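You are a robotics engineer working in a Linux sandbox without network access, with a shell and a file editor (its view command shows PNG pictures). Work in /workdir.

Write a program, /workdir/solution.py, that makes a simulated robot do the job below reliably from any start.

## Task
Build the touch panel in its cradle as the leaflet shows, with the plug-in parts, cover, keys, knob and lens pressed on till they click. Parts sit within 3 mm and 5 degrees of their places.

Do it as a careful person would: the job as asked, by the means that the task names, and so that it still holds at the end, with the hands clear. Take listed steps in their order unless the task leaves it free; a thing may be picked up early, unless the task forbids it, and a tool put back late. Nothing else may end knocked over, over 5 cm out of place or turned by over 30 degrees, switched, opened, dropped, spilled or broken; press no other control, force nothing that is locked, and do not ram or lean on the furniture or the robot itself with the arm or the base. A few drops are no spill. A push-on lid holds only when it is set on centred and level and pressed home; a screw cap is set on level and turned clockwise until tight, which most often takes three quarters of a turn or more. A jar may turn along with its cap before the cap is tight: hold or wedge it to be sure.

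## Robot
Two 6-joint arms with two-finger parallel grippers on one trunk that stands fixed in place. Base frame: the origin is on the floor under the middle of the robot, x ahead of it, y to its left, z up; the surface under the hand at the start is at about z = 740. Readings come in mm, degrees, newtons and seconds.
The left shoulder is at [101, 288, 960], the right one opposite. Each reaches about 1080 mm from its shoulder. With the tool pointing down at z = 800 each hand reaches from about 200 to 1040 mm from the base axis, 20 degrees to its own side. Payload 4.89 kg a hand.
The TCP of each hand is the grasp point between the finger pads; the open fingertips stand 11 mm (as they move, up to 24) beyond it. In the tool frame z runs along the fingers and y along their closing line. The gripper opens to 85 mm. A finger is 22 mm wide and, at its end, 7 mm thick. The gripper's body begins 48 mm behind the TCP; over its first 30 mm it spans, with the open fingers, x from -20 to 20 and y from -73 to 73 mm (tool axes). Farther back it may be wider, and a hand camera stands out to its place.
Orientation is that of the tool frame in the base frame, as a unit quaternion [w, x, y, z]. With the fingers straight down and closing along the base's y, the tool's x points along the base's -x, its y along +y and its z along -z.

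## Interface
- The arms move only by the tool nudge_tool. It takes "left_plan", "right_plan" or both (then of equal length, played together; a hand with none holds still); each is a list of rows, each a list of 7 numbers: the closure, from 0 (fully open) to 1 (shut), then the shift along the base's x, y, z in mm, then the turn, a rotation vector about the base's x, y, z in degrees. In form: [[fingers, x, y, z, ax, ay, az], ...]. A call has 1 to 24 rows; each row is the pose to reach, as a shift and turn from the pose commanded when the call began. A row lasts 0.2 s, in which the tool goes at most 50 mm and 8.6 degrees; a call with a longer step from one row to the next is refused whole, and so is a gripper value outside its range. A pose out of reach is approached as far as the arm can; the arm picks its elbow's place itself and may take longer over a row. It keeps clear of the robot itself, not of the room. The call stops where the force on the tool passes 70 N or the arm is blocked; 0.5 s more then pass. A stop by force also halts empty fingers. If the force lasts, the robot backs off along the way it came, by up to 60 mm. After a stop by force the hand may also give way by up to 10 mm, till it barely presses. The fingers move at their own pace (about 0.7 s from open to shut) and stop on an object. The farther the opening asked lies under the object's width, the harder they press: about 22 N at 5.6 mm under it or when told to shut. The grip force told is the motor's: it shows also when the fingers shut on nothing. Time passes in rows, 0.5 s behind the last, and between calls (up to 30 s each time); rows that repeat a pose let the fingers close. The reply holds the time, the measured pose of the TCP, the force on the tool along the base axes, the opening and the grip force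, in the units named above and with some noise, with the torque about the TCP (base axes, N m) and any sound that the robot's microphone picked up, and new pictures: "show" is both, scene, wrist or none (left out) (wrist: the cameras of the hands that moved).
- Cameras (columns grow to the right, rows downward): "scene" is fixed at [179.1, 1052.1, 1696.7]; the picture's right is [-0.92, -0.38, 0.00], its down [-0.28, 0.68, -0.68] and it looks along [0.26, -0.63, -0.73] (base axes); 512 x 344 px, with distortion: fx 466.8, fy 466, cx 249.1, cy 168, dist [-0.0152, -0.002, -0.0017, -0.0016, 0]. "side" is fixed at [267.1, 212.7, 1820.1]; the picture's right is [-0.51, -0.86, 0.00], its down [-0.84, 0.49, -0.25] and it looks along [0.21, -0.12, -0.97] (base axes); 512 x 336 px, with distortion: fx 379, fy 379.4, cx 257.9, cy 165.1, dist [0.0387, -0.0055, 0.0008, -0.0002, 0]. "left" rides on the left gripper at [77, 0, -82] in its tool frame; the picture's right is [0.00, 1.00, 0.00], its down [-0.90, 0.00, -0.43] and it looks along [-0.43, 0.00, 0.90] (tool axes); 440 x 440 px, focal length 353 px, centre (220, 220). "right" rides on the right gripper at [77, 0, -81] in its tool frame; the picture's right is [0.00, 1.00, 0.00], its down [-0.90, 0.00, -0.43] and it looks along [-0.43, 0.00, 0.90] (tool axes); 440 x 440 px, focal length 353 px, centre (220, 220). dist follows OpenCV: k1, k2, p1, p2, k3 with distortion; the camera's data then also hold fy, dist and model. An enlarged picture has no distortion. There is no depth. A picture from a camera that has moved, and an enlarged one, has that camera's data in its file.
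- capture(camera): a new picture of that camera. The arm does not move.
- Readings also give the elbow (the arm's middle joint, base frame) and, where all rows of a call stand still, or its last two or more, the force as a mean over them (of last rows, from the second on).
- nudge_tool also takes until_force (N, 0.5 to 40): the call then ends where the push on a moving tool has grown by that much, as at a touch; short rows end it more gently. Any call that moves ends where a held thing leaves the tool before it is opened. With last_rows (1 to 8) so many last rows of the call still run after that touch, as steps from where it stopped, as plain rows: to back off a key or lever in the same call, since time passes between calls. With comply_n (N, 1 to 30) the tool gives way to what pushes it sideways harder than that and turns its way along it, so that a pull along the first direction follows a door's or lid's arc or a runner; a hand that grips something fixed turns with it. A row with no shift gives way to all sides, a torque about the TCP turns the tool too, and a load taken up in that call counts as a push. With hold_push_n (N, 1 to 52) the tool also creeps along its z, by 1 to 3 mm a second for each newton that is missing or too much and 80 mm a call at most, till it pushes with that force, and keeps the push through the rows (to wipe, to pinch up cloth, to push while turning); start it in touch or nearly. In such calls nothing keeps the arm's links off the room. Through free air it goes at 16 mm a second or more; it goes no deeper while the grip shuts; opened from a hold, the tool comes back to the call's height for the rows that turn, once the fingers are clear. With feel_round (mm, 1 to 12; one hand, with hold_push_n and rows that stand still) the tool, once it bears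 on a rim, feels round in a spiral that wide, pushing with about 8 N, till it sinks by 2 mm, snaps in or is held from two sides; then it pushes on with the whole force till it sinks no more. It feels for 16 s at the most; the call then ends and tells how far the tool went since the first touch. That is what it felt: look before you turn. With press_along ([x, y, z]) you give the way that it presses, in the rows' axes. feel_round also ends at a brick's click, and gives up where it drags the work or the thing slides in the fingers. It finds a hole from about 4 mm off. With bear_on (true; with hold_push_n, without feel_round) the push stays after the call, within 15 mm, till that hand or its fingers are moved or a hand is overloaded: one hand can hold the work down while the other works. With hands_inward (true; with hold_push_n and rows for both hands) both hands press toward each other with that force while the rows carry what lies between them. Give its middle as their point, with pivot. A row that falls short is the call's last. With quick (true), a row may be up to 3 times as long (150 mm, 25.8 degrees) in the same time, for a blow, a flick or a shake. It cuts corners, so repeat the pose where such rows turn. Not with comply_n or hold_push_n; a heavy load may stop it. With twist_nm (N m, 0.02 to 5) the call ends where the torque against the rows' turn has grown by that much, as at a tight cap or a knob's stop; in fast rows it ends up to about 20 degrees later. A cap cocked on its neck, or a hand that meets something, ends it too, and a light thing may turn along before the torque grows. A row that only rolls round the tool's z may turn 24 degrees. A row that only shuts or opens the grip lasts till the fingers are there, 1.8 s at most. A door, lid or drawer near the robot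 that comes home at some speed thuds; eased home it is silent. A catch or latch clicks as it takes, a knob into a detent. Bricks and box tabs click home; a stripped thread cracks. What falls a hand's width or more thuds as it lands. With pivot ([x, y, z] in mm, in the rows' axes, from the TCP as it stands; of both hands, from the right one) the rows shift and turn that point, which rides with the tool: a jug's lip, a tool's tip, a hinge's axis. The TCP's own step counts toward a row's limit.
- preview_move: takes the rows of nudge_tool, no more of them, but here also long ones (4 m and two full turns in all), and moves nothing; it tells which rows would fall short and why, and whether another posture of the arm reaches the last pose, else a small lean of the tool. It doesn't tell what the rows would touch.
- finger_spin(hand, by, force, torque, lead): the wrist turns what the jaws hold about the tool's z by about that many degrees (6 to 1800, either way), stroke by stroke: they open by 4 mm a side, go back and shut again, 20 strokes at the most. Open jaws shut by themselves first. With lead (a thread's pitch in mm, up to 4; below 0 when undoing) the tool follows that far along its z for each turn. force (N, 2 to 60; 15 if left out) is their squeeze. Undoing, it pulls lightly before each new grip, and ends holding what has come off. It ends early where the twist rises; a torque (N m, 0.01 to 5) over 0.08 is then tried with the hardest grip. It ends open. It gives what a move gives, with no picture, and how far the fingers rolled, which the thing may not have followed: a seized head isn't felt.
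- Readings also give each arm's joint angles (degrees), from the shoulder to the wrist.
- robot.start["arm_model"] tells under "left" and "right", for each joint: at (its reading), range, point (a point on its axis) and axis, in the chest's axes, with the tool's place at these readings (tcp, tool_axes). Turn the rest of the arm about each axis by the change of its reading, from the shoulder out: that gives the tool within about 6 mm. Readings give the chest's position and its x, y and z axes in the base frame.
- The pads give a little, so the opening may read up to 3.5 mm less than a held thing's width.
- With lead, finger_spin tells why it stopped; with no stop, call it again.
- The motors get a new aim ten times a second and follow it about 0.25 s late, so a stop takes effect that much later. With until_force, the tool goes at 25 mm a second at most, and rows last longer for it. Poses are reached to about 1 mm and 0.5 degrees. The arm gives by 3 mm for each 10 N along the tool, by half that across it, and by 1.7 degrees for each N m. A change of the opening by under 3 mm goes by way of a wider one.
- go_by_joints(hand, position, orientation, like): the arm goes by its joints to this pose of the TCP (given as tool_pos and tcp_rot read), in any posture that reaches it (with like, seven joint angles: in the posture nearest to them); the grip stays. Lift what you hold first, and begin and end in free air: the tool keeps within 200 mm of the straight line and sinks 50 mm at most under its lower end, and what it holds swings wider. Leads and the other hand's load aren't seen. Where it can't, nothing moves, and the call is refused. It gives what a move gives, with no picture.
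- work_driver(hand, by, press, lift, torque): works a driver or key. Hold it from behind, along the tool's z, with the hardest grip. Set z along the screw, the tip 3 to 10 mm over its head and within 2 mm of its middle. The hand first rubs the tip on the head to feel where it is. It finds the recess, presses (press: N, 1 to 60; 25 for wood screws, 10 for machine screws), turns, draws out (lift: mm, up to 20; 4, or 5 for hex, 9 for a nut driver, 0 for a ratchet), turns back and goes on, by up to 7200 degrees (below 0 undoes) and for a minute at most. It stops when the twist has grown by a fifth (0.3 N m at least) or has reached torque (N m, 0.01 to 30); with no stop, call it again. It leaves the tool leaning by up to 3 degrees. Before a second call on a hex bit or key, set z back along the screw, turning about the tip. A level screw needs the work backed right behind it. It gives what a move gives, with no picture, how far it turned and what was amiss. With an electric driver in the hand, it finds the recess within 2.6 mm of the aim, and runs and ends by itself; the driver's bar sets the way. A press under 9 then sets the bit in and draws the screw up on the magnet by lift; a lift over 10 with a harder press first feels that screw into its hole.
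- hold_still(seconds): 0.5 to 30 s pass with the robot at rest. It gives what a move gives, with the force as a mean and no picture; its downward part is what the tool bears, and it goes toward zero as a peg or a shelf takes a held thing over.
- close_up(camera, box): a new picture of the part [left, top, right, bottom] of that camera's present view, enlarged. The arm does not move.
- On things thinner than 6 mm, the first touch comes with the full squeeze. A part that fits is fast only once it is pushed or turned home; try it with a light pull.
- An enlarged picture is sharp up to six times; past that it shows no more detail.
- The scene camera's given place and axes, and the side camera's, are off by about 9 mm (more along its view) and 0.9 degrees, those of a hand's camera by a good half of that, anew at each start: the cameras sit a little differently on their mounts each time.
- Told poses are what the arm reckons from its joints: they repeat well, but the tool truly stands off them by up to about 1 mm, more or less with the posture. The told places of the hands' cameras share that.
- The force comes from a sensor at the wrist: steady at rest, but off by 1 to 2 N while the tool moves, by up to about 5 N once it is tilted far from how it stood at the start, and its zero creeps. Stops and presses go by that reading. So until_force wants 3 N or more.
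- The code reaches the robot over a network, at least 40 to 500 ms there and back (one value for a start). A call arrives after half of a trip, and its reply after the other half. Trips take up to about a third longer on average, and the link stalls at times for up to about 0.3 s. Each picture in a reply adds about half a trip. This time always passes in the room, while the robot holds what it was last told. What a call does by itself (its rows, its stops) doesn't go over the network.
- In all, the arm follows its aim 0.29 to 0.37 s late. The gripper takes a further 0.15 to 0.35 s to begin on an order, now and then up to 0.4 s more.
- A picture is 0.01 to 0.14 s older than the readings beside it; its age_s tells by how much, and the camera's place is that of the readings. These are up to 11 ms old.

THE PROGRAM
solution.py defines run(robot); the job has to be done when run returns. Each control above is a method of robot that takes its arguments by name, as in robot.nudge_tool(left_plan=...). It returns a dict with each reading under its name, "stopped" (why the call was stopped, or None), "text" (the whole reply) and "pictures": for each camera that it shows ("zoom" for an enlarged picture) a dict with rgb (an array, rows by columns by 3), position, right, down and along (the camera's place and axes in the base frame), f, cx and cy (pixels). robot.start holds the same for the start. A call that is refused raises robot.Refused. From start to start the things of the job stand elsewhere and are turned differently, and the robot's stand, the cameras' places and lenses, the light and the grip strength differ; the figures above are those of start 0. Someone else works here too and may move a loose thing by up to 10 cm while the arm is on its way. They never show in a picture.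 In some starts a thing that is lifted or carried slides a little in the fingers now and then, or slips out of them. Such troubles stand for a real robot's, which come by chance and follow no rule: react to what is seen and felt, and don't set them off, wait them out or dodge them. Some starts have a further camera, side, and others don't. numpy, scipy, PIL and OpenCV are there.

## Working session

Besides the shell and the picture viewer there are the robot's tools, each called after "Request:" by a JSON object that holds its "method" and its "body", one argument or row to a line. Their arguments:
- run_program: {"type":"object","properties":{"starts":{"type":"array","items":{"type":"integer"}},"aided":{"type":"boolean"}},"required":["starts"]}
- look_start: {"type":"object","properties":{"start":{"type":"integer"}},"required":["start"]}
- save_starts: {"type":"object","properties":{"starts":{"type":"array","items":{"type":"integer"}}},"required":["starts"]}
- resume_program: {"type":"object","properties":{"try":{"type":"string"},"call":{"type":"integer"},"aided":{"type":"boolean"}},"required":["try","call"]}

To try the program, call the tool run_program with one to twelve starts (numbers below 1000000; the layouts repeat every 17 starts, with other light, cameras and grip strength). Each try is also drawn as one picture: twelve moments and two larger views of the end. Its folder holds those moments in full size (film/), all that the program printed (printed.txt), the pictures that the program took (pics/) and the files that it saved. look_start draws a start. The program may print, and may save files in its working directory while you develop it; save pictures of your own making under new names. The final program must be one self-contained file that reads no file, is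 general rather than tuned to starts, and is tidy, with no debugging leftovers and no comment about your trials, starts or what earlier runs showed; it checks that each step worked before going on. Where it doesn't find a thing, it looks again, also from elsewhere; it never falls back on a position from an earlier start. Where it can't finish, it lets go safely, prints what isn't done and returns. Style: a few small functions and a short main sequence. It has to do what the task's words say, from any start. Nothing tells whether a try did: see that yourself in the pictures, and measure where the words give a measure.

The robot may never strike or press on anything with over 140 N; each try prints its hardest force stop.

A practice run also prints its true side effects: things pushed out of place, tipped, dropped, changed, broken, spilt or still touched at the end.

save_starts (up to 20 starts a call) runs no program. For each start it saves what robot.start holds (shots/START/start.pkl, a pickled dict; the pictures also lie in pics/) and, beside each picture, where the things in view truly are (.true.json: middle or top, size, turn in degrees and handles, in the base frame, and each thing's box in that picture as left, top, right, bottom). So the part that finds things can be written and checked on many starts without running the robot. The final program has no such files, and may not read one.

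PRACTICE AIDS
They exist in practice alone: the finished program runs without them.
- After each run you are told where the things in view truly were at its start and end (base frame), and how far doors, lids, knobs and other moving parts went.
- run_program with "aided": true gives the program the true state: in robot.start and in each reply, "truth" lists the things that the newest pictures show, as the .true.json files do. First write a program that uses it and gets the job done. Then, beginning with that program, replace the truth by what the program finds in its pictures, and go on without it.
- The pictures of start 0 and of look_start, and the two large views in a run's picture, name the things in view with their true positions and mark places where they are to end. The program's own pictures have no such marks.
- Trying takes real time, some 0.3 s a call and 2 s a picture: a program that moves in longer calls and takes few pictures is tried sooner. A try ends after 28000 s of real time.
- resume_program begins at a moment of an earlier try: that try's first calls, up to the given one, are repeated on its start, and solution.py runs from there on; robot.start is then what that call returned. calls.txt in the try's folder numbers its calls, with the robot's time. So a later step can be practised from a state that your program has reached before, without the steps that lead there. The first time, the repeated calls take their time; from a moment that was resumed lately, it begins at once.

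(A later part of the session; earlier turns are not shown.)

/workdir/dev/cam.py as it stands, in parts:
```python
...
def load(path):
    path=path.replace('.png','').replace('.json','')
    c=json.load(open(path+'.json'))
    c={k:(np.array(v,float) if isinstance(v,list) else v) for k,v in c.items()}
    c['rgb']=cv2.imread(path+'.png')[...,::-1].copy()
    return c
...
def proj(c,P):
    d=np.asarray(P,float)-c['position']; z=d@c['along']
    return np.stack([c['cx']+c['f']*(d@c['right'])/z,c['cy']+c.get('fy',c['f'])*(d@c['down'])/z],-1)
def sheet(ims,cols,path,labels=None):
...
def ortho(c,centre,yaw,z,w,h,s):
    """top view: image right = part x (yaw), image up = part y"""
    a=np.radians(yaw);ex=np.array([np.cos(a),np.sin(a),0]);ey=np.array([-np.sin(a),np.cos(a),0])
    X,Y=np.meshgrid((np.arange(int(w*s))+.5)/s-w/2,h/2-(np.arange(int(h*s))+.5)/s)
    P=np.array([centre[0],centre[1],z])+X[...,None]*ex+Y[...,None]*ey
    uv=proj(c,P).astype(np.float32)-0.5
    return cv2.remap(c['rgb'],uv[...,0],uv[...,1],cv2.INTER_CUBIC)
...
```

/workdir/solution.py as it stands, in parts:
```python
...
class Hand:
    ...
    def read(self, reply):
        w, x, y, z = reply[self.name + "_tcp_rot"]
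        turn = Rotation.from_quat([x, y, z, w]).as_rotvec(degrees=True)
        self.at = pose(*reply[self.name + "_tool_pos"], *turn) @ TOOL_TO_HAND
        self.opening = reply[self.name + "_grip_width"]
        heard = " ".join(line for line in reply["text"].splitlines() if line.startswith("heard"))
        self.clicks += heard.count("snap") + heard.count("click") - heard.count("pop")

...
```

View /workdir/view/s.png

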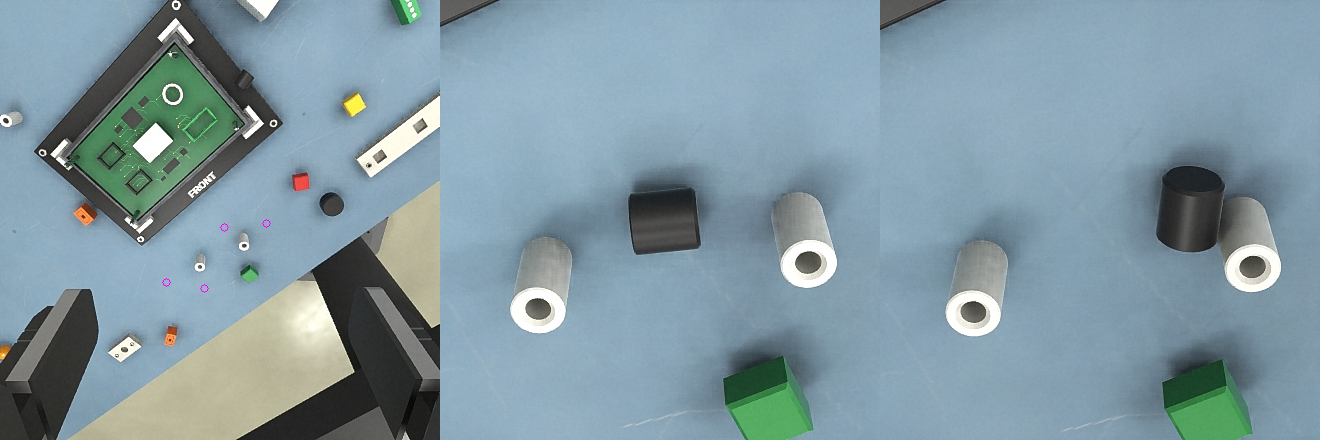

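```bash
cd /workdir && ls && wc -l src/*.py && diff -r src src_037 && grep -n "def find\|def free_spots" -A42 src/e_job.py src/d_hand.py src/c_vision.py | head -200
```

```text
build.sh
dev
final_028.py
pics
runs
shots
solution.py
src
src_010
src_018
src_021
src_022
src_024
src_026
src_028
src_037
start0
view
  168 src/a_geom.py
  163 src/b_parts.py
  328 src/c_vision.py
  175 src/d_hand.py
  753 src/e_job.py
   12 src/x_bed.py
   42 src/x_big.py
   24 src/x_drag.py
   43 src/x_fall.py
   26 src/x_pop.py
   25 src/x_reach.py
   32 src/x_tumble.py
   36 src/z_dev.py
 1827 total
src/e_job.py:166:def find_cradle(bench):
src/e_job.py-167-    bench.survey()
src/e_job.py-168-    merit, cradle = next(iter(likely_places(CRADLE, bench.views)), (0, None))
src/e_job.py-169-    if merit < 0.3:
src/e_job.py-170-        raise Setback("the cradle isn't in sight")
src/e_job.py-171-    label = np.array([(x, -71, 10) for x in range(-18, 19)])
src/e_job.py-172-    cradle = max((cradle, cradle @ pose(az=180)), key=lambda T: sum(
src/e_job.py-173-        v.sample(v.colours["white"], apply(T, label)).sum() for v in bench.views))
src/e_job.py-174-    for hand in bench.hands:
src/e_job.py-175-        calibrate(bench.take(hand), cradle)
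src/e_job.py-176-        cradle = hand.cradle
src/e_job.py-177-    return True
src/e_job.py-178-
src/e_job.py-179-
src/e_job.py-180-# ---------------------------------------------------------------- finding a part
src/e_job.py-181-
src/e_job.py-182-def lumps(bench, kind, views, place, reach, count=1, known=()):
src/e_job.py-183-    """Round a place, the middles of lumps that views from several sides show as spots of the part's colour."""
src/e_job.py-184-    place = levelled(place, bench.level)
src/e_job.py-185-    spots = []
src/e_job.py-186-    for view in views:
src/e_job.py-187-        mask, size = np.float32(view.own_colour(kind)), view.scale(place) * (kind.radius + kind.height / 2)
src/e_job.py-188-        spots.append(gaussian_filter(mask, size / 4) - gaussian_filter(mask, 0.75 * size))
src/e_job.py-189-
src/e_job.py-190-    def merits(layer):
src/e_job.py-191-        seen = np.array([v.sample(v.colours["any"], layer) for v in views])
src/e_job.py-192-        spot = np.array([v.sample(image, layer) for v, image in zip(views, spots)])
src/e_job.py-193-        plausible = np.interp(bench.headroom(layer), (0, 4, 20, 30), (0.5, 1, 1, 0.5)) * bench.at_hand(layer)
src/e_job.py-194-        return plausible * (spot.mean(0) + (1 - seen + spot).min(0) * seen.mean(0))
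src/e_job.py-195-
src/e_job.py-196-    grid = place[:3, 3] + np.mgrid[-reach:reach:2.5, -reach:reach:2.5, 5:90:2.5].T
src/e_job.py-197-    merit = np.array([merits(layer) for layer in grid])
src/e_job.py-198-    known = [kind.middle(T) for T in (*bench.seated(kind), *known)]
src/e_job.py-199-    for _ in range(count):
src/e_job.py-200-        for T in known:
src/e_job.py-201-            merit[:, norm(grid[0, ..., :2] - T[:2, 3]) < kind.radius + 4] = -1
src/e_job.py-202-        known.append(pose(*grid.reshape(-1, 3)[merit.argmax()]))
src/e_job.py-203-    return known[-count:]
src/e_job.py-204-
src/e_job.py-205-
src/e_job.py-206-def study(bench, kind, rough):
src/e_job.py-207-    """Looks from three sides at a part that may lie aslant; returns its likeness, its pose and the views."""
src/e_job.py-208-    if kind.small:
--
src/e_job.py:263:def find(bench, step):
src/e_job.py-264-    """A loose part for this step, seen from close by: its pose and the views of it."""
src/e_job.py-265-    kind, target, doubtful, empty = step.kind, bench.target(step), [], []
src/e_job.py-266-    for least in (0.65, 0.58, 0.54):
src/e_job.py-267-        tried = []
src/e_job.py-268-        for rough in places_to_look(bench, step, empty):
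src/e_job.py-269-            if any(apart(rough, T) < 12 for T in tried):
src/e_job.py-270-                continue
src/e_job.py-271-            tried.append(rough)
src/e_job.py-272-            bench.take(min(bench.hands, key=lambda h: (
src/e_job.py-273-                h.shortfall(rough) + 150 * (h is bench.unable), max(h.distance(rough), h.distance(target)))))
src/e_job.py-274-            merit, T, views = inspect(bench, kind, rough)
src/e_job.py-275-            if merit > least:
src/e_job.py-276-                bench.expect(kind, T)
src/e_job.py-277-                return T, views
src/e_job.py-278-            if merit > 0.5:
src/e_job.py-279-                doubtful.append((1, T))
src/e_job.py-280-        empty += tried
src/e_job.py-281-        bench.survey()
src/e_job.py-282-        bench.candidates(kind).extend(doubtful)
src/e_job.py-283-        if kind in bench.upset:
src/e_job.py-284-            bench.expect(kind, bench.upset[kind])
src/e_job.py-285-    raise DeadEnd("it isn't in sight")
src/e_job.py-286-
src/e_job.py-287-
src/e_job.py-288-# ---------------------------------------------------------------- choosing a grasp
src/e_job.py-289-
src/e_job.py-290-@dataclass
src/e_job.py-291-class Grasp:
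src/e_job.py-292-    cost: float
src/e_job.py-293-    at: np.ndarray          # the hand's pose on the part
src/e_job.py-294-    opening: float          # of its fingers as they come down
src/e_job.py-295-    load: Load
src/e_job.py-296-    place: np.ndarray       # where it takes the part
src/e_job.py-297-
src/e_job.py-298-
src/e_job.py-299-def hand_on(T, grip, flip=0, lean=0):
src/e_job.py-300-    """The hand's pose when it holds a part at T by this grip."""
src/e_job.py-301-    x, y, tips, yaw, width = grip
src/e_job.py-302-    return T @ pose(x, y, tips + 3, az=yaw + flip) @ pose(ay=lean) @ pose(z=tip_reach(width) - 3)
src/e_job.py-303-
src/e_job.py-304-
src/e_job.py-305-def fallen(T):
--
src/e_job.py:405:def free_spots(bench, kind, near):
src/e_job.py-406-    """Some bare spots of the bench round a place, and the view of them."""
src/e_job.py-407-    view = bench.hand.view_from_above(near, 380, slant=22)
src/e_job.py-408-    rings = np.concatenate([outline(2 * r, 0) for r in np.geomspace(6, kind.radius + 70, 14)])
src/e_job.py-409-    spots = [pose(x, y) @ near for x, y in product(range(-150, 151, 10), repeat=2)]
src/e_job.py-410-    merit = view.sample(view.colours["bench"], np.array([apply(P, rings) for P in spots])).mean(1)
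src/e_job.py-411-    merit -= [apart(P, near) / 3000 + bench.hand.shortfall(P) / 100 for P in spots]
src/e_job.py-412-    chosen = []
src/e_job.py-413-    for index in np.argsort(-merit):
src/e_job.py-414-        if len(chosen) < 4 and all(apart(spots[index], P) > 45 for P in chosen):
src/e_job.py-415-            chosen.append(spots[index])
src/e_job.py-416-    return chosen, view
src/e_job.py-417-
src/e_job.py-418-
src/e_job.py-419-def grasp_to_bench(bench, kind, T, views):
src/e_job.py-420-    """A grasp that sets a fallen part more upright, or else takes it to where both hands reach."""
src/e_job.py-421-    between = pose(bench.hand.cradle[0, 3] - 100, 0, bench.level)
src/e_job.py-422-    as_it_lies = [pose(*-T[:3, 3]) @ T if fallen(T) else pose()]
src/e_job.py-423-    plans = [(between, as_it_lies)]
src/e_job.py-424-    if fallen(T):
src/e_job.py-425-        righted = [pose(ax=90) @ pose(az=a) for a in (0, 90, 180, 270)] if tilt_of(T) > 110 else [pose()]
src/e_job.py-426-        plans.insert(0, (pose(*T[:2, 3], bench.level), righted))
src/e_job.py-427-    found = []
src/e_job.py-428-    for near, attitudes in plans:
src/e_job.py-429-        spots, view = free_spots(bench, kind, near)
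src/e_job.py-430-        places = [kind.resting(spot @ pose(az=yaw) @ A @ pose(z=-kind.height / 2), bench.level)
src/e_job.py-431-                  for spot, yaw, A in product(spots, range(0, 360, 30), attitudes)]
src/e_job.py-432-        found += filter(None, [choose_grasp(bench, kind, T, views + [view], places)])
src/e_job.py-433-        if found and found[-1].cost < 4 * (1 + bench.set_downs):
src/e_job.py-434-            break
src/e_job.py-435-    return min(found, key=lambda g: g.cost, default=None)
src/e_job.py-436-
src/e_job.py-437-
src/e_job.py-438-# ---------------------------------------------------------------- picking up and carrying
src/e_job.py-439-
src/e_job.py-440-def over_top(hand, kind, T):
src/e_job.py-441-    """The hand's pose with its fingertips a little over the middle of a part's top."""
src/e_job.py-442-    top = levelled(kind.middle(T), kind.shape.heights(T).max() + tip_reach(0) + 8)
src/e_job.py-443-    return min((top @ pose(az=a) for a in (90, -90)), key=lambda H: abs(hand.twist(H)))
src/e_job.py-444-
src/e_job.py-445-
src/e_job.py-446-def rub(hand, kind, T, strokes):
src/e_job.py-447-    """Takes the fingertips lightly over a part's top; a stroke is a list of shifts. Returns the height felt."""
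```

```bash
cd /workdir && cat build.sh && ./build.sh final && awk 'length>120' solution.py | wc -l && wc -l solution.py && python -c "import ast,sys; ast.parse(open('solution.py').read())" && grep -n "open(\|imwrite\|truth\|pickle\|\.save" solution.py; tail -60 solution.py; cp solution.py final_038.py
```

```text
#!/bin/bash
# build.sh dev|final
cd /workdir && python3 - "$1" <<'P'
import sys,re
s='\n\n'.join(open(f'src/{f}.py').read().rstrip('\n')+'\n' for f in('a_geom','b_parts','c_vision','d_hand','e_job'))
if sys.argv[1]=='final': s=re.sub(r'(?m)^ *(log|keep)\(.*\n','',s)
else:
    s+='\n\n'+open('src/z_dev.py').read()
    if sys.argv[1]!='dev': s+='\n\n'+open(f'src/{sys.argv[1]}.py').read()
compile(s,'solution.py','exec');open('solution.py','w').write(s);print(len(s.split('\n')),'lines')
P
1568 lines
0
1567 solution.py
        bench.unable = bench.hand
        raise Setback("no grasp of it is in reach")
    if hemmed_in(bench, kind, T, grasp):
        drag_clear(bench, kind, T)
        return False
    pick(bench, grasp)
    if not direct:
        set_down(bench, grasp.place)
        return False
    put_in(bench, step, grasp.place)
    if not sits_right(bench, step):
        bench.expect(kind, grasp.place)
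        raise Setback("it doesn't sit right")
    return True


def let_go(bench):
    """Puts back what the hand still holds, or notes where it fell, and leaves the hand open and clear."""
    hand = bench.hand
    if hand.load:
        with suppress(*bench.mishaps):
            hand.go(hand.aim, rest=3)
            return set_down(bench, bench.vacant)
    if hand.load:
        kind = hand.load.kind
        T = kind.middle(hand.at @ hand.load.held)
        bench.upset[kind] = levelled(T, bench.level + 30 * bench.in_cradle(T))
        bench.expect(kind, bench.upset[kind])
    with suppress(*bench.mishaps):
        release(hand)


def persist(bench, action, *arguments):
    """Repeats an action till it tells that it is done."""
    reason = "it can't be brought in reach"
    for _ in range(15):
        try:
            if action(bench, *arguments):
                return
        except bench.mishaps as mishap:
            reason = mishap
            let_go(bench)
    raise DeadEnd(reason)


def run(robot):
    bench = Bench(robot)
    try:
        persist(bench, find_cradle)
        for step in STEPS:
            persist(bench, build, step)
            persist(bench, secure, bench.done + [step])
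            bench.tick_off(step)
        print("The touch panel is built.")
    except DeadEnd as reason:
        left = [step.kind.name for step in STEPS[len(bench.done):]]
        print(f"Stopped at the {left[0]}: {reason}. Not done: {', '.join(left)}.")
    for hand in bench.hands:
        with suppress(*bench.mishaps):
            bench.park(hand)
```

Request:
{"method": "run_program", "body": {
  "starts": [1020,1021,1022,1023,1024,1025,1026,1027,1028,1029]
}}

```text
start 1020: the program ran to its end; ended at 1187 s after 629 calls; force stops 0; side effects: none; picture: runs/038_start1020/film.png
truly, at the start (base frame, mm): back shell middle [631.0, 321.0, 761.0], turned -94.0 degrees; circuit board middle [440.0, 458.0, 747.0], turned -168.0 degrees; spacer middle [660.0, 136.0, 751.0], turned -57.0 degrees; spacer middle [408.0, 201.0, 751.0], turned 101.0 degrees; spacer middle [526.0, 268.0, 751.0], turned 121.0 degrees; spacer middle [351.0, 249.0, 751.0], turned 116.0 degrees; display carrier middle [503.0, -107.0, 746.0], turned 89.0 degrees; display module middle [673.0, 490.0, 748.0], turned -12.0 degrees; cover glass middle [565.0, -329.0, 748.0], turned 32.0 degrees; relay middle [333.0, 429.0, 748.0], turned 86.0 degrees; relay middle [454.0, 268.0, 748.0], turned 173.0 degrees; terminal block middle [342.0, -185.0, 748.0], turned 98.0 degrees; buzzer middle [508.0, 331.0, 747.0], turned -95.0 degrees; front cover middle [644.0, -150.0, 768.0], turned -89.0 degrees; green key cap middle [404.0, 47.0, 748.0], turned -8.0 degrees; yellow key cap middle [475.0, -226.0, 748.0], turned -93.0 degrees
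truly, at the end (base frame, mm): back shell middle [560.0, 100.0, 771.0], turned -90.0 degrees; circuit board middle [560.0, 100.0, 767.0], turned -90.0 degrees; spacer middle [518.0, 28.0, 773.0], turned -24.0 degrees; spacer middle [603.0, 172.0, 773.0], turned 86.0 degrees; spacer middle [602.0, 28.0, 773.0], turned 135.0 degrees; spacer middle [518.0, 172.0, 773.0], turned -168.0 degrees; display carrier middle [561.0, 100.0, 790.0], turned -90.0 degrees; display module middle [575.0, 112.0, 790.0], turned -90.0 degrees; cover glass middle [575.0, 112.0, 795.0], turned 90.0 degrees; relay middle [541.0, 144.0, 770.0], turned -90.0 degrees; relay middle [579.0, 144.0, 770.0], turned -90.0 degrees; terminal block middle [541.0, 54.0, 770.0], turned 90.0 degrees; buzzer middle [579.0, 54.0, 769.0], turned -110.0 degrees; front cover middle [560.0, 100.0, 786.0], turned -90.0 degrees; green key cap middle [528.0, 154.0, 804.0], turned -90.0 degrees; yellow key cap middle [527.0, 124.0, 804.0], turned 0.0 degrees
The touch panel is built.

start 1021: the program ran to its end; ended at 1167 s after 683 calls; force stops 0; side effects: none; picture: runs/038_start1021/film.png
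truly, at the start (base frame, mm): back shell middle [703.0, 249.0, 761.0], turned -113.0 degrees; circuit board middle [515.0, 222.0, 747.0], turned -83.0 degrees; spacer middle [590.0, -242.0, 751.0], turned -37.0 degrees; spacer middle [455.0, 12.0, 751.0], turned -98.0 degrees; spacer middle [722.0, 95.0, 751.0], turned -63.0 degrees; spacer middle [469.0, 71.0, 751.0], turned -177.0 degrees; display carrier middle [431.0, -438.0, 746.0], turned 87.0 degrees; display module middle [641.0, 405.0, 751.0], turned -5.0 degrees; cover glass middle [726.0, -398.0, 746.0], turned -5.0 degrees; relay middle [604.0, 125.0, 748.0], turned -6.0 degrees; relay middle [409.0, 184.0, 748.0], turned 122.0 degrees; terminal block middle [541.0, -254.0, 748.0], turned 174.0 degrees; buzzer middle [480.0, -320.0, 747.0], turned 96.0 degrees; front cover middle [689.0, -222.0, 768.0], turned -79.0 degrees; green key cap middle [415.0, 37.0, 748.0], turned -179.0 degrees; yellow key cap middle [500.0, -171.0, 748.0], turned 85.0 degrees
truly, at the end (base frame, mm): back shell middle [610.0, 0.0, 771.0], turned -90.0 degrees; circuit board middle [610.0, 0.0, 767.0], turned -90.0 degrees; spacer middle [653.0, 72.0, 773.0], turned -14.0 degrees; spacer middle [652.0, -73.0, 773.0], turned -99.0 degrees; spacer middle [568.0, 72.0, 773.0], turned -160.0 degrees; display carrier middle [610.0, -1.0, 790.0], turned -90.0 degrees; display module middle [625.0, 11.0, 790.0], turned -90.0 degrees; cover glass middle [624.0, 11.0, 795.0], turned 90.0 degrees; relay middle [629.0, 44.0, 770.0], turned 90.0 degrees; relay middle [591.0, 44.0, 770.0], turned 90.0 degrees; terminal block middle [591.0, -46.0, 770.0], turned -90.0 degrees; buzzer middle [629.0, -46.0, 769.0], turned -174.0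 degrees; front cover middle [610.0, 0.0, 786.0], turned -90.0 degrees; green key cap middle [577.0, 54.0, 804.0], turned -180.0 degrees; yellow key cap middle [577.0, 24.0, 804.0], turned 90.0 degrees; blue key cap middle [577.0, -6.0, 804.0], turned 0.0 degrees
The touch panel is built.

start 1022: the program ran to its end; ended at 1112 s after 675 calls; force stops 0; side effects: none; picture: runs/038_start1022/film.png
truly, at the start (base frame, mm): back shell middle [759.0, 278.0, 761.0], turned 92.0 degrees; circuit board middle [584.0, 271.0, 747.0], turned 79.0 degrees; spacer middle [581.0, 406.0, 751.0], turned 9.0 degrees; spacer middle [674.0, 191.0, 751.0], turned 166.0 degrees; spacer middle [787.0, 22.0, 751.0], turned 98.0 degrees; spacer middle [572.0, 126.0, 751.0], turned -64.0 degrees; display carrier middle [582.0, -223.0, 746.0], turned -95.0 degrees; display module middle [727.0, 447.0, 751.0], turned -6.0 degrees; cover glass middle [690.0, -348.0, 749.0], turned -1.0 degrees; relay middle [734.0, -79.0, 748.0], turned 174.0 degrees; relay middle [620.0, -90.0, 748.0], turned 14.0 degrees; terminal block middle [774.0, -60.0, 748.0], turned 124.0 degrees; buzzer middle [543.0, -14.0, 747.0], turned -134.0 degrees; front cover middle [731.0, -209.0, 768.0], turned -97.0 degrees; green key cap middle [477.0, 9.0, 748.0], turned 130.0 degrees; yellow key cap middle [441.0, -245.0, 748.0], turned 119.0 degrees
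truly, at the end (base frame, mm): back shell middle [660.0, 50.0, 771.0], turned 90.0 degrees; circuit board middle [661.0, 50.0, 767.0], turned -90.0 degrees; spacer middle [703.0, 122.0, 773.0], turned -134.0 degrees; spacer middle [619.0, -22.0, 773.0], turned 126.0 degrees; spacer middle [619.0, 122.0, 773.0], turned -79.0 degrees; display carrier middle [660.0, 51.0, 790.0], turned -90.0 degrees; display module middle [675.0, 63.0, 790.0], turned -90.0 degrees; cover glass middle [675.0, 63.0, 795.0], turned 90.0 degrees; relay middle [680.0, 94.0, 770.0], turned -90.0 degrees; relay middle [642.0, 94.0, 770.0], turned -90.0 degrees; terminal block middle [642.0, 4.0, 770.0], turned 90.0 degrees; buzzer middle [680.0, 4.0, 769.0], turned -89.0 degrees; front cover middle [660.0, 50.0, 786.0], turned -90.0 degrees; green key cap middle [627.0, 104.0, 804.0], turned 90.0 degrees; yellow key cap middle [627.0, 74.0, 804.0], turned 90.0 degrees; blue key cap middle [627.0, 44.0, 804.0], turned -90.0 degrees
The touch panel is built.

start 1023: the program ran to its end; ended at 1157 s after 708 calls; force stops 0; side effects: none; picture: runs/038_start1023/film.png
truly, at the start (base frame, mm): back shell middle [603.0, 232.0, 761.0], turned -102.0 degrees; circuit board middle [444.0, 253.0, 747.0], turned -87.0 degrees; spacer middle [637.0, 22.0, 751.0], turned -20.0 degrees; spacer middle [397.0, 24.0, 751.0], turned -1.0 degrees; spacer middle [372.0, 77.0, 751.0], turned 146.0 degrees; spacer middle [278.0, -239.0, 751.0], turned 146.0 degrees; display carrier middle [435.0, -236.0, 746.0], turned -95.0 degrees; display module middle [549.0, 433.0, 748.0], turned 0.0 degrees; cover glass middle [478.0, -437.0, 746.0], turned -12.0 degrees; relay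 middle [450.0, 447.0, 748.0], turned 51.0 degrees; relay middle [361.0, -44.0, 748.0], turned -118.0 degrees; terminal block middle [297.0, 66.0, 748.0], turned -120.0 degrees; buzzer middle [377.0, -126.0, 747.0], turned -135.0 degrees; front cover middle [578.0, -247.0, 768.0], turned 81.0 degrees; green key cap middle [687.0, -451.0, 748.0], turned 127.0 degrees; yellow key cap middle [330.0, -395.0, 748.0], turned -91.0 degrees
truly, at the end (base frame, mm): back shell middle [510.0, 0.0, 771.0], turned -90.0 degrees; circuit board middle [510.0, 0.0, 767.0], turned -90.0 degrees; spacer middle [552.0, -72.0, 773.0], turned 40.0 degrees; spacer middle [552.0, 72.0, 773.0], turned 14.0 degrees; spacer middle [467.0, -71.0, 773.0], turned 114.0 degrees; spacer middle [468.0, 72.0, 773.0], turned 147.0 degrees; display carrier middle [510.0, 0.0, 790.0], turned -90.0 degrees; display module middle [524.0, 12.0, 790.0], turned -90.0 degrees; cover glass middle [524.0, 12.0, 795.0], turned 90.0 degrees; relay middle [491.0, 44.0, 770.0], turned 90.0 degrees; relay middle [529.0, 44.0, 770.0], turned -90.0 degrees; terminal block middle [491.0, -46.0, 770.0], turned -90.0 degrees; buzzer middle [529.0, -46.0, 769.0], turned -90.0 degrees; front cover middle [510.0, 0.0, 786.0], turned -90.0 degrees; green key cap middle [477.0, 54.0, 804.0], turned 180.0 degrees; yellow key cap middle [477.0, 24.0, 804.0], turned 90.0 degrees
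The touch panel is built.

start 1024: the program ran to its end; ended at 981 s after 640 calls; force stops 0; side effects: none; picture: runs/038_start1024/film.png
truly, at the start (base frame, mm): back shell middle [573.0, 318.0, 761.0], turned -90.0 degrees; circuit board middle [401.0, 355.0, 747.0], turned -109.0 degrees; spacer middle [568.0, 2.0, 751.0], turned -78.0 degrees; spacer middle [622.0, 42.0, 751.0], turned -130.0 degrees; spacer middle [468.0, 241.0, 751.0], turned -75.0 degrees; spacer middle [581.0, 43.0, 751.0], turned -31.0 degrees; display carrier middle [380.0, -135.0, 746.0], turned -90.0 degrees; display module middle [613.0, 475.0, 743.0], turned -21.0 degrees; cover glass middle [546.0, -308.0, 748.0], turned 1.0 degrees; relay middle [325.0, 215.0, 748.0], turned -28.0 degrees; relay middle [295.0, 137.0, 748.0], turned 51.0 degrees; terminal block middle [251.0, 120.0, 748.0], turned -132.0 degrees; buzzer middle [573.0, 93.0, 747.0], turned 160.0 degrees; front cover middle [508.0, -157.0, 768.0], turned -96.0 degrees; green key cap middle [213.0, -32.0, 748.0], turned 41.0 degrees; yellow key cap middle [314.0, -26.0, 748.0], turned -56.0 degrees
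truly, at the end (base frame, mm): back shell middle [460.0, 100.0, 771.0], turned -90.0 degrees; circuit board middle [460.0, 100.0, 767.0], turned -90.0 degrees; spacer middle [418.0, 28.0, 773.0], turned -32.0 degrees; spacer middle [418.0, 172.0, 773.0], turned -100.0 degrees; spacer middle [502.0, 28.0, 773.0], turned -15.0 degrees; spacer middle [502.0, 172.0, 773.0], turned -1.0 degrees; display carrier middle [460.0, 100.0, 790.0], turned -90.0 degrees; display module middle [474.0, 112.0, 790.0], turned -90.0 degrees; cover glass middle [474.0, 112.0, 795.0], turned 90.0 degrees; relay middle [479.0, 144.0, 770.0], turned -90.0 degrees; relay middle [441.0, 144.0, 770.0], turned 90.0 degrees; terminal block middle [441.0, 54.0, 770.0], turned -90.0 degrees; buzzer middle [479.0, 54.0, 769.0], turned 145.0 degrees; front cover middle [460.0, 100.0, 786.0], turned -90.0 degrees; green key cap middle [427.0, 154.0, 804.0], turned 90.0 degrees; yellow key cap middle [427.0, 124.0, 804.0], turned -90.0 degrees
The touch panel is built.

start 1025: the program ran to its end; ended at 1403 s after 750 calls; force stops 0; side effects: none; picture: runs/038_start1025/film.png
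truly, at the start (base frame, mm): back shell middle [760.0, 283.0, 761.0], turned -95.0 degrees; circuit board middle [630.0, 285.0, 747.0], turned -90.0 degrees; spacer middle [538.0, 121.0, 751.0], turned -84.0 degrees; spacer middle [496.0, 212.0, 751.0], turned 27.0 degrees; spacer middle [507.0, 345.0, 751.0], turned 147.0 degrees; spacer middle [668.0, -311.0, 751.0], turned 130.0 degrees; display carrier middle [616.0, -159.0, 746.0], turned -91.0 degrees; display module middle [747.0, 443.0, 751.0], turned -6.0 degrees; cover glass middle [745.0, -388.0, 747.0], turned 24.0 degrees; relay middle [474.0, -103.0, 748.0], turned 117.0 degrees; relay middle [531.0, 44.0, 748.0], turned 95.0 degrees; terminal block middle [838.0, 153.0, 748.0], turned -148.0 degrees; buzzer middle [535.0, 218.0, 747.0], turned 144.0 degrees; front cover middle [846.0, -251.0, 768.0], turned -178.0 degrees; green key cap middle [543.0, 169.0, 748.0], turned -173.0 degrees; yellow key cap middle [507.0, -305.0, 748.0], turned -103.0 degrees
truly, at the end (base frame, mm): back shell middle [710.0, 50.0, 771.0], turned -90.0 degrees; circuit board middle [711.0, 50.0, 767.0], turned -90.0 degrees; spacer middle [668.0, -23.0, 773.0], turned -90.0 degrees; spacer middle [668.0, 121.0, 773.0], turned 84.0 degrees; spacer middle [752.0, 122.0, 773.0], turned 142.0 degrees; spacer middle [753.0, -22.0, 773.0], turned 131.0 degrees; display carrier middle [710.0, 50.0, 790.0], turned -90.0 degrees; display module middle [725.0, 62.0, 790.0], turned -90.0 degrees; cover glass middle [725.0, 62.0, 795.0], turned 90.0 degrees; relay middle [692.0, 94.0, 770.0], turned -90.0 degrees; relay middle [730.0, 94.0, 770.0], turned 91.0 degrees; terminal block middle [692.0, 4.0, 770.0], turned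 90.0 degrees; buzzer middle [730.0, 4.0, 769.0], turned 144.0 degrees; front cover middle [710.0, 50.0, 786.0], turned -90.0 degrees; green key cap middle [677.0, 104.0, 804.0], turned -180.0 degrees; yellow key cap middle [677.0, 74.0, 804.0], turned 0.0 degrees
The touch panel is built.

start 1026: the program ran to its end; ended at 1077 s after 654 calls; force stops 0; side effects: none; picture: runs/038_start1026/film.png
truly, at the start (base frame, mm): back shell middle [723.0, 271.0, 761.0], turned -86.0 degrees; circuit board middle [558.0, 284.0, 747.0], turned -111.0 degrees; spacer middle [428.0, -35.0, 751.0], turned 85.0 degrees; spacer middle [506.0, 134.0, 751.0], turned 76.0 degrees; spacer middle [486.0, -75.0, 751.0], turned -28.0 degrees; spacer middle [730.0, -69.0, 751.0], turned -131.0 degrees; display carrier middle [530.0, -185.0, 746.0], turned -90.0 degrees; display module middle [644.0, 452.0, 751.0], turned 9.0 degrees; cover glass middle [605.0, -380.0, 747.0], turned 10.0 degrees; relay middle [455.0, 80.0, 748.0], turned 56.0 degrees; relay middle [464.0, 419.0, 748.0], turned -138.0 degrees; terminal block middle [442.0, 156.0, 748.0], turned 170.0 degrees; buzzer middle [417.0, 26.0, 747.0], turned 27.0 degrees; front cover middle [670.0, -185.0, 768.0], turned -90.0 degrees; green key cap middle [513.0, -322.0, 748.0], turned -85.0 degrees; yellow key cap middle [392.0, -279.0, 748.0], turned -166.0 degrees
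truly, at the end (base frame, mm): back shell middle [610.0, 50.0, 771.0], turned -90.0 degrees; circuit board middle [610.0, 50.0, 767.0], turned -90.0 degrees; spacer middle [569.0, -23.0, 773.0], turned 14.0 degrees; spacer middle [653.0, -22.0, 773.0], turned 91.0 degrees; spacer middle [653.0, 122.0, 773.0], turned 32.0 degrees; spacer middle [569.0, 122.0, 773.0], turned -101.0 degrees; display carrier middle [611.0, 50.0, 790.0], turned -90.0 degrees; display module middle [625.0, 62.0, 790.0], turned -90.0 degrees; cover glass middle [625.0, 62.0, 795.0], turned 90.0 degrees; relay middle [629.0, 94.0, 770.0], turned 90.0 degrees; relay middle [591.0, 94.0, 770.0], turned -90.0 degrees; terminal block middle [591.0, 4.0, 770.0], turned 90.0 degrees; buzzer middle [629.0, 4.0, 769.0], turned 87.0 degrees; front cover middle [610.0, 50.0, 786.0], turned -90.0 degrees; green key cap middle [577.0, 104.0, 804.0], turned -90.0 degrees; yellow key cap middle [577.0, 74.0, 804.0], turned 90.0 degrees
The touch panel is built.

start 1027: the program ran to its end; ended at 1268 s after 669 calls; force stops 0; side effects: none; picture: runs/038_start1027/film.png
truly, at the start (base frame, mm): back shell middle [615.0, 361.0, 761.0], turned -93.0 degrees; circuit board middle [474.0, 373.0, 747.0], turned 84.0 degrees; spacer middle [392.0, 80.0, 751.0], turned 139.0 degrees; spacer middle [683.0, 160.0, 751.0], turned -89.0 degrees; spacer middle [450.0, -244.0, 751.0], turned -100.0 degrees; spacer middle [704.0, -56.0, 751.0], turned -129.0 degrees; display carrier middle [476.0, -132.0, 746.0], turned -87.0 degrees; display module middle [591.0, 505.0, 751.0], turned 1.0 degrees; cover glass middle [612.0, -308.0, 749.0], turned -1.0 degrees; relay middle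 [444.0, 530.0, 748.0], turned 165.0 degrees; relay middle [582.0, 236.0, 748.0], turned -9.0 degrees; terminal block middle [344.0, 272.0, 748.0], turned 114.0 degrees; buzzer middle [681.0, 114.0, 747.0], turned -33.0 degrees; front cover middle [620.0, -135.0, 768.0], turned -90.0 degrees; green key cap middle [390.0, -6.0, 748.0], turned -31.0 degrees; yellow key cap middle [545.0, -18.0, 748.0], turned -84.0 degrees
truly, at the end (base frame, mm): back shell middle [560.0, 100.0, 771.0], turned -90.0 degrees; circuit board middle [560.0, 100.0, 767.0], turned -90.0 degrees; spacer middle [518.0, 171.0, 773.0], turned -131.0 degrees; spacer middle [603.0, 172.0, 773.0], turned -149.0 degrees; spacer middle [603.0, 28.0, 773.0], turned -160.0 degrees; spacer middle [518.0, 28.0, 773.0], turned -83.0 degrees; display carrier middle [560.0, 100.0, 790.0], turned -90.0 degrees; display module middle [574.0, 112.0, 790.0], turned -90.0 degrees; cover glass middle [574.0, 112.0, 795.0], turned 90.0 degrees; relay middle [542.0, 144.0, 770.0], turned 90.0 degrees; relay middle [580.0, 144.0, 770.0], turned -90.0 degrees; terminal block middle [541.0, 54.0, 770.0], turned -90.0 degrees; buzzer middle [579.0, 54.0, 769.0], turned 41.0 degrees; front cover middle [560.0, 100.0, 786.0], turned -90.0 degrees; green key cap middle [527.0, 154.0, 804.0], turned -90.0 degrees; yellow key cap middle [527.0, 124.0, 804.0], turned -90.0 degrees
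The touch panel is built.

start 1028: the program ran to its end; ended at 1196 s after 742 calls; force stops 0; side effects: none; picture: runs/038_start1028/film.png
truly, at the start (base frame, mm): back shell middle [627.0, 366.0, 761.0], turned -89.0 degrees; circuit board middle [470.0, 487.0, 747.0], turned -54.0 degrees; spacer middle [370.0, -44.0, 751.0], turned 108.0 degrees; spacer middle [741.0, 220.0, 751.0], turned 139.0 degrees; spacer middle [478.0, 145.0, 751.0], turned 8.0 degrees; spacer middle [762.0, 123.0, 751.0], turned 145.0 degrees; display carrier middle [551.0, -98.0, 746.0], turned -78.0 degrees; display module middle [658.0, 598.0, 743.0], turned -10.0 degrees; cover glass middle [569.0, -254.0, 747.0], turned -17.0 degrees; relay middle [447.0, 140.0, 748.0], turned 79.0 degrees; relay middle [401.0, 232.0, 748.0], turned -128.0 degrees; terminal block middle [603.0, 18.0, 748.0], turned 173.0 degrees; buzzer middle [499.0, 99.0, 747.0], turned 75.0 degrees; front cover middle [712.0, -92.0, 768.0], turned -100.0 degrees; green key cap middle [453.0, 73.0, 748.0], turned -162.0 degrees; yellow key cap middle [478.0, -255.0, 748.0], turned -148.0 degrees
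truly, at the end (base frame, mm): back shell middle [610.0, 150.0, 771.0], turned -90.0 degrees; circuit board middle [610.0, 149.0, 767.0], turned -90.0 degrees; spacer middle [652.0, 78.0, 773.0], turned -160.0 degrees; spacer middle [652.0, 221.0, 773.0], turned 118.0 degrees; spacer middle [568.0, 78.0, 773.0], turned 22.0 degrees; spacer middle [568.0, 222.0, 773.0], turned 146.0 degrees; display carrier middle [610.0, 149.0, 790.0], turned -90.0 degrees; display module middle [624.0, 161.0, 790.0], turned -90.0 degrees; cover glass middle [624.0, 161.0, 795.0], turned 90.0 degrees; relay middle [591.0, 193.0, 770.0], turned 90.0 degrees; relay middle [629.0, 193.0, 770.0], turned -90.0 degrees; terminal block middle [591.0, 103.0, 770.0], turned 90.0 degrees; buzzer middle [629.0, 103.0, 769.0], turned 45.0 degrees; front cover middle [610.0, 150.0, 786.0], turned -90.0 degrees; green key cap middle [577.0, 203.0, 804.0], turned 90.0 degrees; yellow key cap middle [577.0, 173.0, 804.0], turned -90.0 degrees
The touch panel is built.

start 1029: the program ran to its end; ended at 1206 s after 720 calls; force stops 0; side effects: none; picture: runs/038_start1029/film.png
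truly, at the start (base frame, mm): back shell middle [672.0, 389.0, 761.0], turned -94.0 degrees; circuit board middle [536.0, 387.0, 747.0], turned -88.0 degrees; spacer middle [407.0, 284.0, 751.0], turned 148.0 degrees; spacer middle [412.0, 179.0, 751.0], turned 146.0 degrees; spacer middle [591.0, -33.0, 751.0], turned -19.0 degrees; spacer middle [461.0, 179.0, 751.0], turned -119.0 degrees; display carrier middle [518.0, -89.0, 746.0], turned -91.0 degrees; display module middle [681.0, 553.0, 751.0], turned -3.0 degrees; cover glass middle [715.0, -280.0, 746.0], turned 11.0 degrees; relay middle [453.0, 329.0, 748.0], turned -75.0 degrees; relay middle [489.0, 139.0, 748.0], turned -168.0 degrees; terminal block middle [393.0, 346.0, 748.0], turned 171.0 degrees; buzzer middle [560.0, -276.0, 747.0], turned -176.0 degrees; front cover middle [689.0, -74.0, 768.0], turned -94.0 degrees; green key cap middle [552.0, -318.0, 748.0], turned 82.0 degrees; yellow key cap middle [579.0, -216.0, 748.0], turned 103.0 degrees
truly, at the end (base frame, mm): back shell middle [610.0, 150.0, 771.0], turned -90.0 degrees; circuit board middle [610.0, 149.0, 767.0], turned -90.0 degrees; spacer middle [652.0, 78.0, 773.0], turned 83.0 degrees; spacer middle [568.0, 222.0, 773.0], turned -163.0 degrees; spacer middle [652.0, 222.0, 773.0], turned -45.0 degrees; spacer middle [568.0, 77.0, 773.0], turned -121.0 degrees; display carrier middle [610.0, 150.0, 790.0], turned -90.0 degrees; display module middle [624.0, 162.0, 790.0], turned -90.0 degrees; cover glass middle [624.0, 162.0, 795.0], turned 90.0 degrees; relay middle [591.0, 193.0, 770.0], turned -90.0 degrees; relay middle [629.0, 194.0, 770.0], turned 90.0 degrees; terminal block middle [591.0, 103.0, 770.0],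 turned 90.0 degrees; front cover middle [610.0, 150.0, 786.0], turned -90.0 degrees; green key cap middle [577.0, 204.0, 804.0], turned 90.0 degrees; yellow key cap middle [577.0, 174.0, 804.0], turned 90.0 degrees; blue key cap middle [577.0, 144.0, 804.0], turned -89.0 degrees
The touch panel is built.
```

```bash
cd /workdir && cat dev/fin.py && cat dev/cam.py && ls runs/038_start1021 && ls runs/038_start1021/film && ls runs/038_start1021/pics | wc -l && ls runs/038_start1021/pics | tail -8
```

```text
"""views of a run of the final build (no meta.pkl)"""
exec(open('/workdir/dev/rv.py').read().split("if __name__")[0])
def fviews(run,names,mat=None):
    d=f'/workdir/runs/{run}/pics/'
    vs=[]
    for n in names:
        side=n.split('_')[1]
        first=sorted(f for f in glob.glob(d+f'*_{side}.png') if '/000' not in f)[0]
        mount=inv(pose(590,-450 if side=='right' else 670,1060))@camera_pose(C.load(first))
        p=C.load(d+n);h=FH();h.mount=mount;h.at=camera_pose(p)@inv(mount);h.opening=85.;h.mat=mat;h.load=None;h.name=side
        v=View(h,p);v.n=n;vs.append(v)
    if mat is None:
        mat=bench_colour(np.concatenate([v.colours_ahead() for v in vs]))
        for v in vs: v.hand.mat=mat
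    return vs
import json,numpy as np,cv2
def load(path):
    path=path.replace('.png','').replace('.json','')
    c=json.load(open(path+'.json'))
    c={k:(np.array(v,float) if isinstance(v,list) else v) for k,v in c.items()}
    c['rgb']=cv2.imread(path+'.png')[...,::-1].copy()
    return c
def ray(c,u,v):
    d=c['along']+c['right']*(u-c['cx'])/c['f']+c['down']*(v-c['cy'])/c.get('fy',c['f'])
    return d/np.linalg.norm(d)
def onz(c,u,v,z):
    d=ray(c,u,v); return c['position']+d*(z-c['position'][2])/d[2]
def proj(c,P):
    d=np.asarray(P,float)-c['position']; z=d@c['along']
    return np.stack([c['cx']+c['f']*(d@c['right'])/z,c['cy']+c.get('fy',c['f'])*(d@c['down'])/z],-1)
def sheet(ims,cols,path,labels=None):
    ims=[i.copy() for i in ims]
    h=max(i.shape[0] for i in ims); w=max(i.shape[1] for i in ims)
    out=[]
    for k,i in enumerate(ims):
        o=np.zeros((h,w,3),np.uint8); o[:i.shape[0],:i.shape[1]]=i if i.ndim==3 else i[...,None]
        if labels: cv2.putText(o,str(labels[k]),(3,14),0,0.5,(255,255,0),1,cv2.LINE_AA)
        out.append(o)
    while len(out)%cols: out.append(np.zeros((h,w,3),np.uint8))
    cv2.imwrite(path,np.vstack([np.hstack(out[r:r+cols]) for r in range(0,len(out),cols)])[...,::-1])
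def ortho(c,centre,yaw,z,w,h,s):
    """top view: image right = part x (yaw), image up = part y"""
    a=np.radians(yaw);ex=np.array([np.cos(a),np.sin(a),0]);ey=np.array([-np.sin(a),np.cos(a),0])
    X,Y=np.meshgrid((np.arange(int(w*s))+.5)/s-w/2,h/2-(np.arange(int(h*s))+.5)/s)
    P=np.array([centre[0],centre[1],z])+X[...,None]*ex+Y[...,None]*ey
    uv=proj(c,P).astype(np.float32)-0.5
    return cv2.remap(c['rgb'],uv[...,0],uv[...,1],cv2.INTER_CUBIC)
def grid(im,w,h,s,step=10,o=(0,0)):
    im=im.copy()
    for x in range(-int(w/2//step)*step,int(w/2)+1,step):
        u=int(round((x+w/2)*s)); cv2.line(im,(u,0),(u,8),(255,255,0),1); cv2.putText(im,str(x+o[0]),(u-10,20),0,0.35,(255,255,0),1)
        for y in range(-int(h/2//step)*step,int(h/2)+1,step):
            v=int(round((h/2-y)*s)); cv2.circle(im,(u,v),1,(255,0,0),-1)
    for y in range(-int(h/2//step)*step,int(h/2)+1,step):
        v=int(round((h/2-y)*s)); cv2.putText(im,str(y+o[1]),(0,v+3),0,0.35,(255,255,0),1)
    return im
calls.txt
film
film.png
pics
printed.txt
solution.py
00_0s.png
01_36s.png
02_76s.png
03_122s.png
04_175s.png
05_257s.png
06_399s.png
07_554s.png
08_728s.png
09_850s.png
10_999s.png
11_1167s.png
366
724_zoom.json
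724_zoom.png
726_zoom.json
726_zoom.png
728_zoom.json
728_zoom.png
739_zoom.json
739_zoom.png
```

View /workdir/runs/038_start1029/film.png

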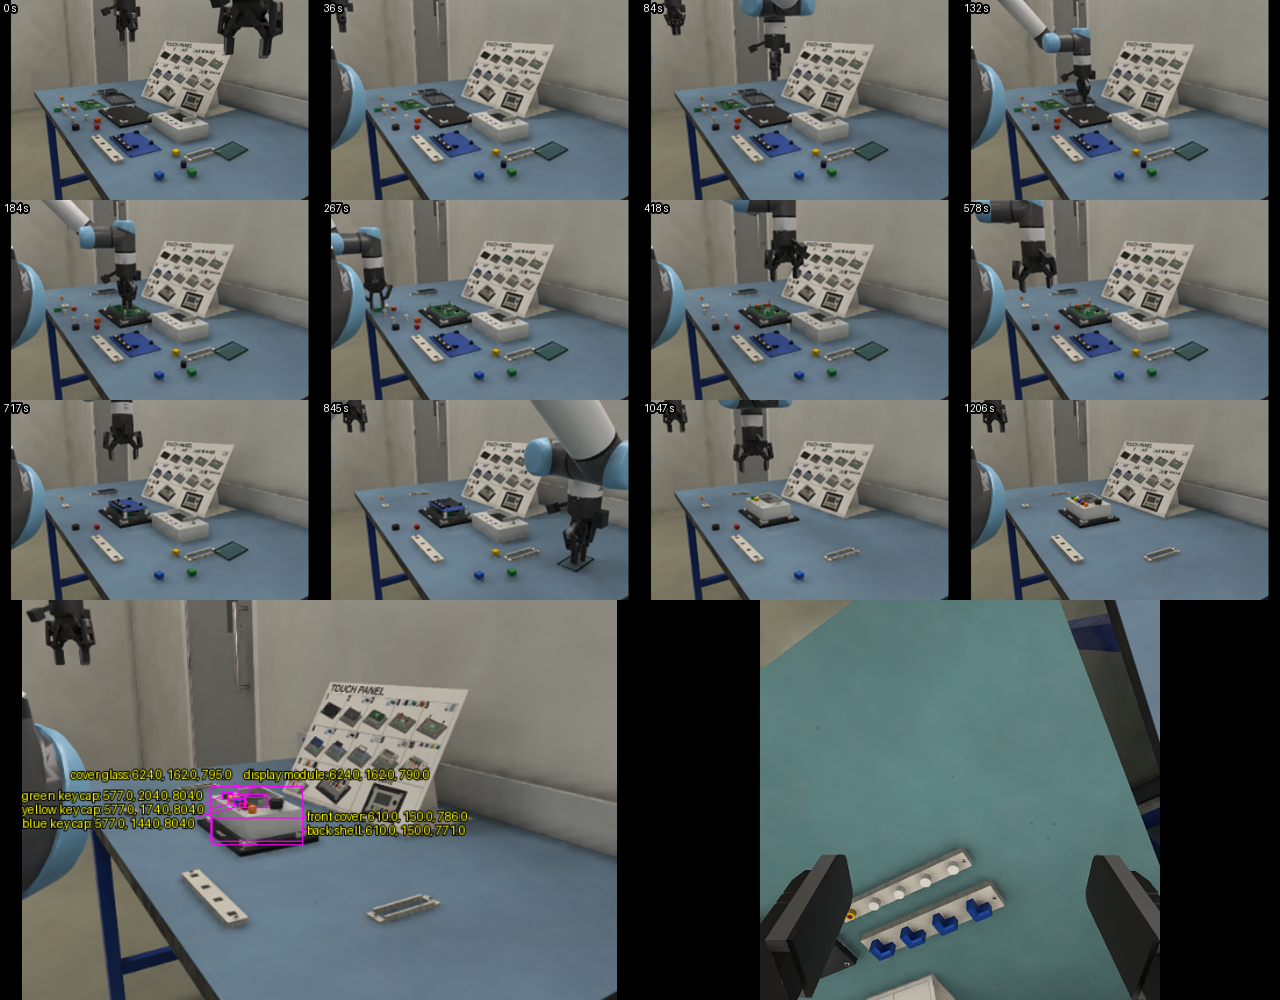

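```bash
cd /workdir && cat > dev/ends.py <<'P'
import sys,glob,re,numpy as np,cv2
sys.path.insert(0,'/workdir/dev')
from cam import *
def main(batch,centres):
    tops,opens,lab,lab2=[],[],[],[]
    for s,(x,y) in centres.items():
        fs=sorted(glob.glob(f'/workdir/runs/{batch}_start{s}/pics/*.png'),key=lambda f:int(re.findall(r'(\d+)_\w+\.png',f)[0]))
        fs=[f for f in fs if 'scene' not in f and 'side' not in f]
        tops.append(cv2.resize(load(fs[-1])['rgb'],(320,320),interpolation=cv2.INTER_AREA));lab.append(s)
        best=None
        for f in fs:
            c=load(f);h,w=c['rgb'].shape[:2]
            P=np.array([(x+a,y+b,775) for a in(-44,44) for b in(-74,74)],float)
            if ((P-c['position'])@c['along']).min()<50: continue
            uv=proj(c,P)
            if uv.min()<0 or uv[:,0].max()>w or uv[:,1].max()>h: continue
            o=ortho(c,(x,y),-90,765,150,90,1).astype(int)
            g=((o[...,1]>o[...,0]+18)&(o[...,1]>o[...,2]+12)).mean()
            if g>0.3: best=(f,c)
        opens.append(ortho(best[1],(x,y),-90,772,200,140,2));lab2.append(f"{s} {best[0].split('/')[-1]}")
    sheet(tops,5,'/workdir/view/tops.png',lab);sheet(opens,4,'/workdir/view/opens.png',lab2)
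if __name__=='__main__': main(sys.argv[1],eval(sys.argv[2]))
P
python dev/ends.py 038 "{1020:(560,100),1021:(610,0),1022:(660,50),1023:(510,0),1024:(460,100),1025:(710,50),1026:(610,50),1027:(560,100),1028:(610,150),1029:(610,150)}"
```

```text
(no output)
```

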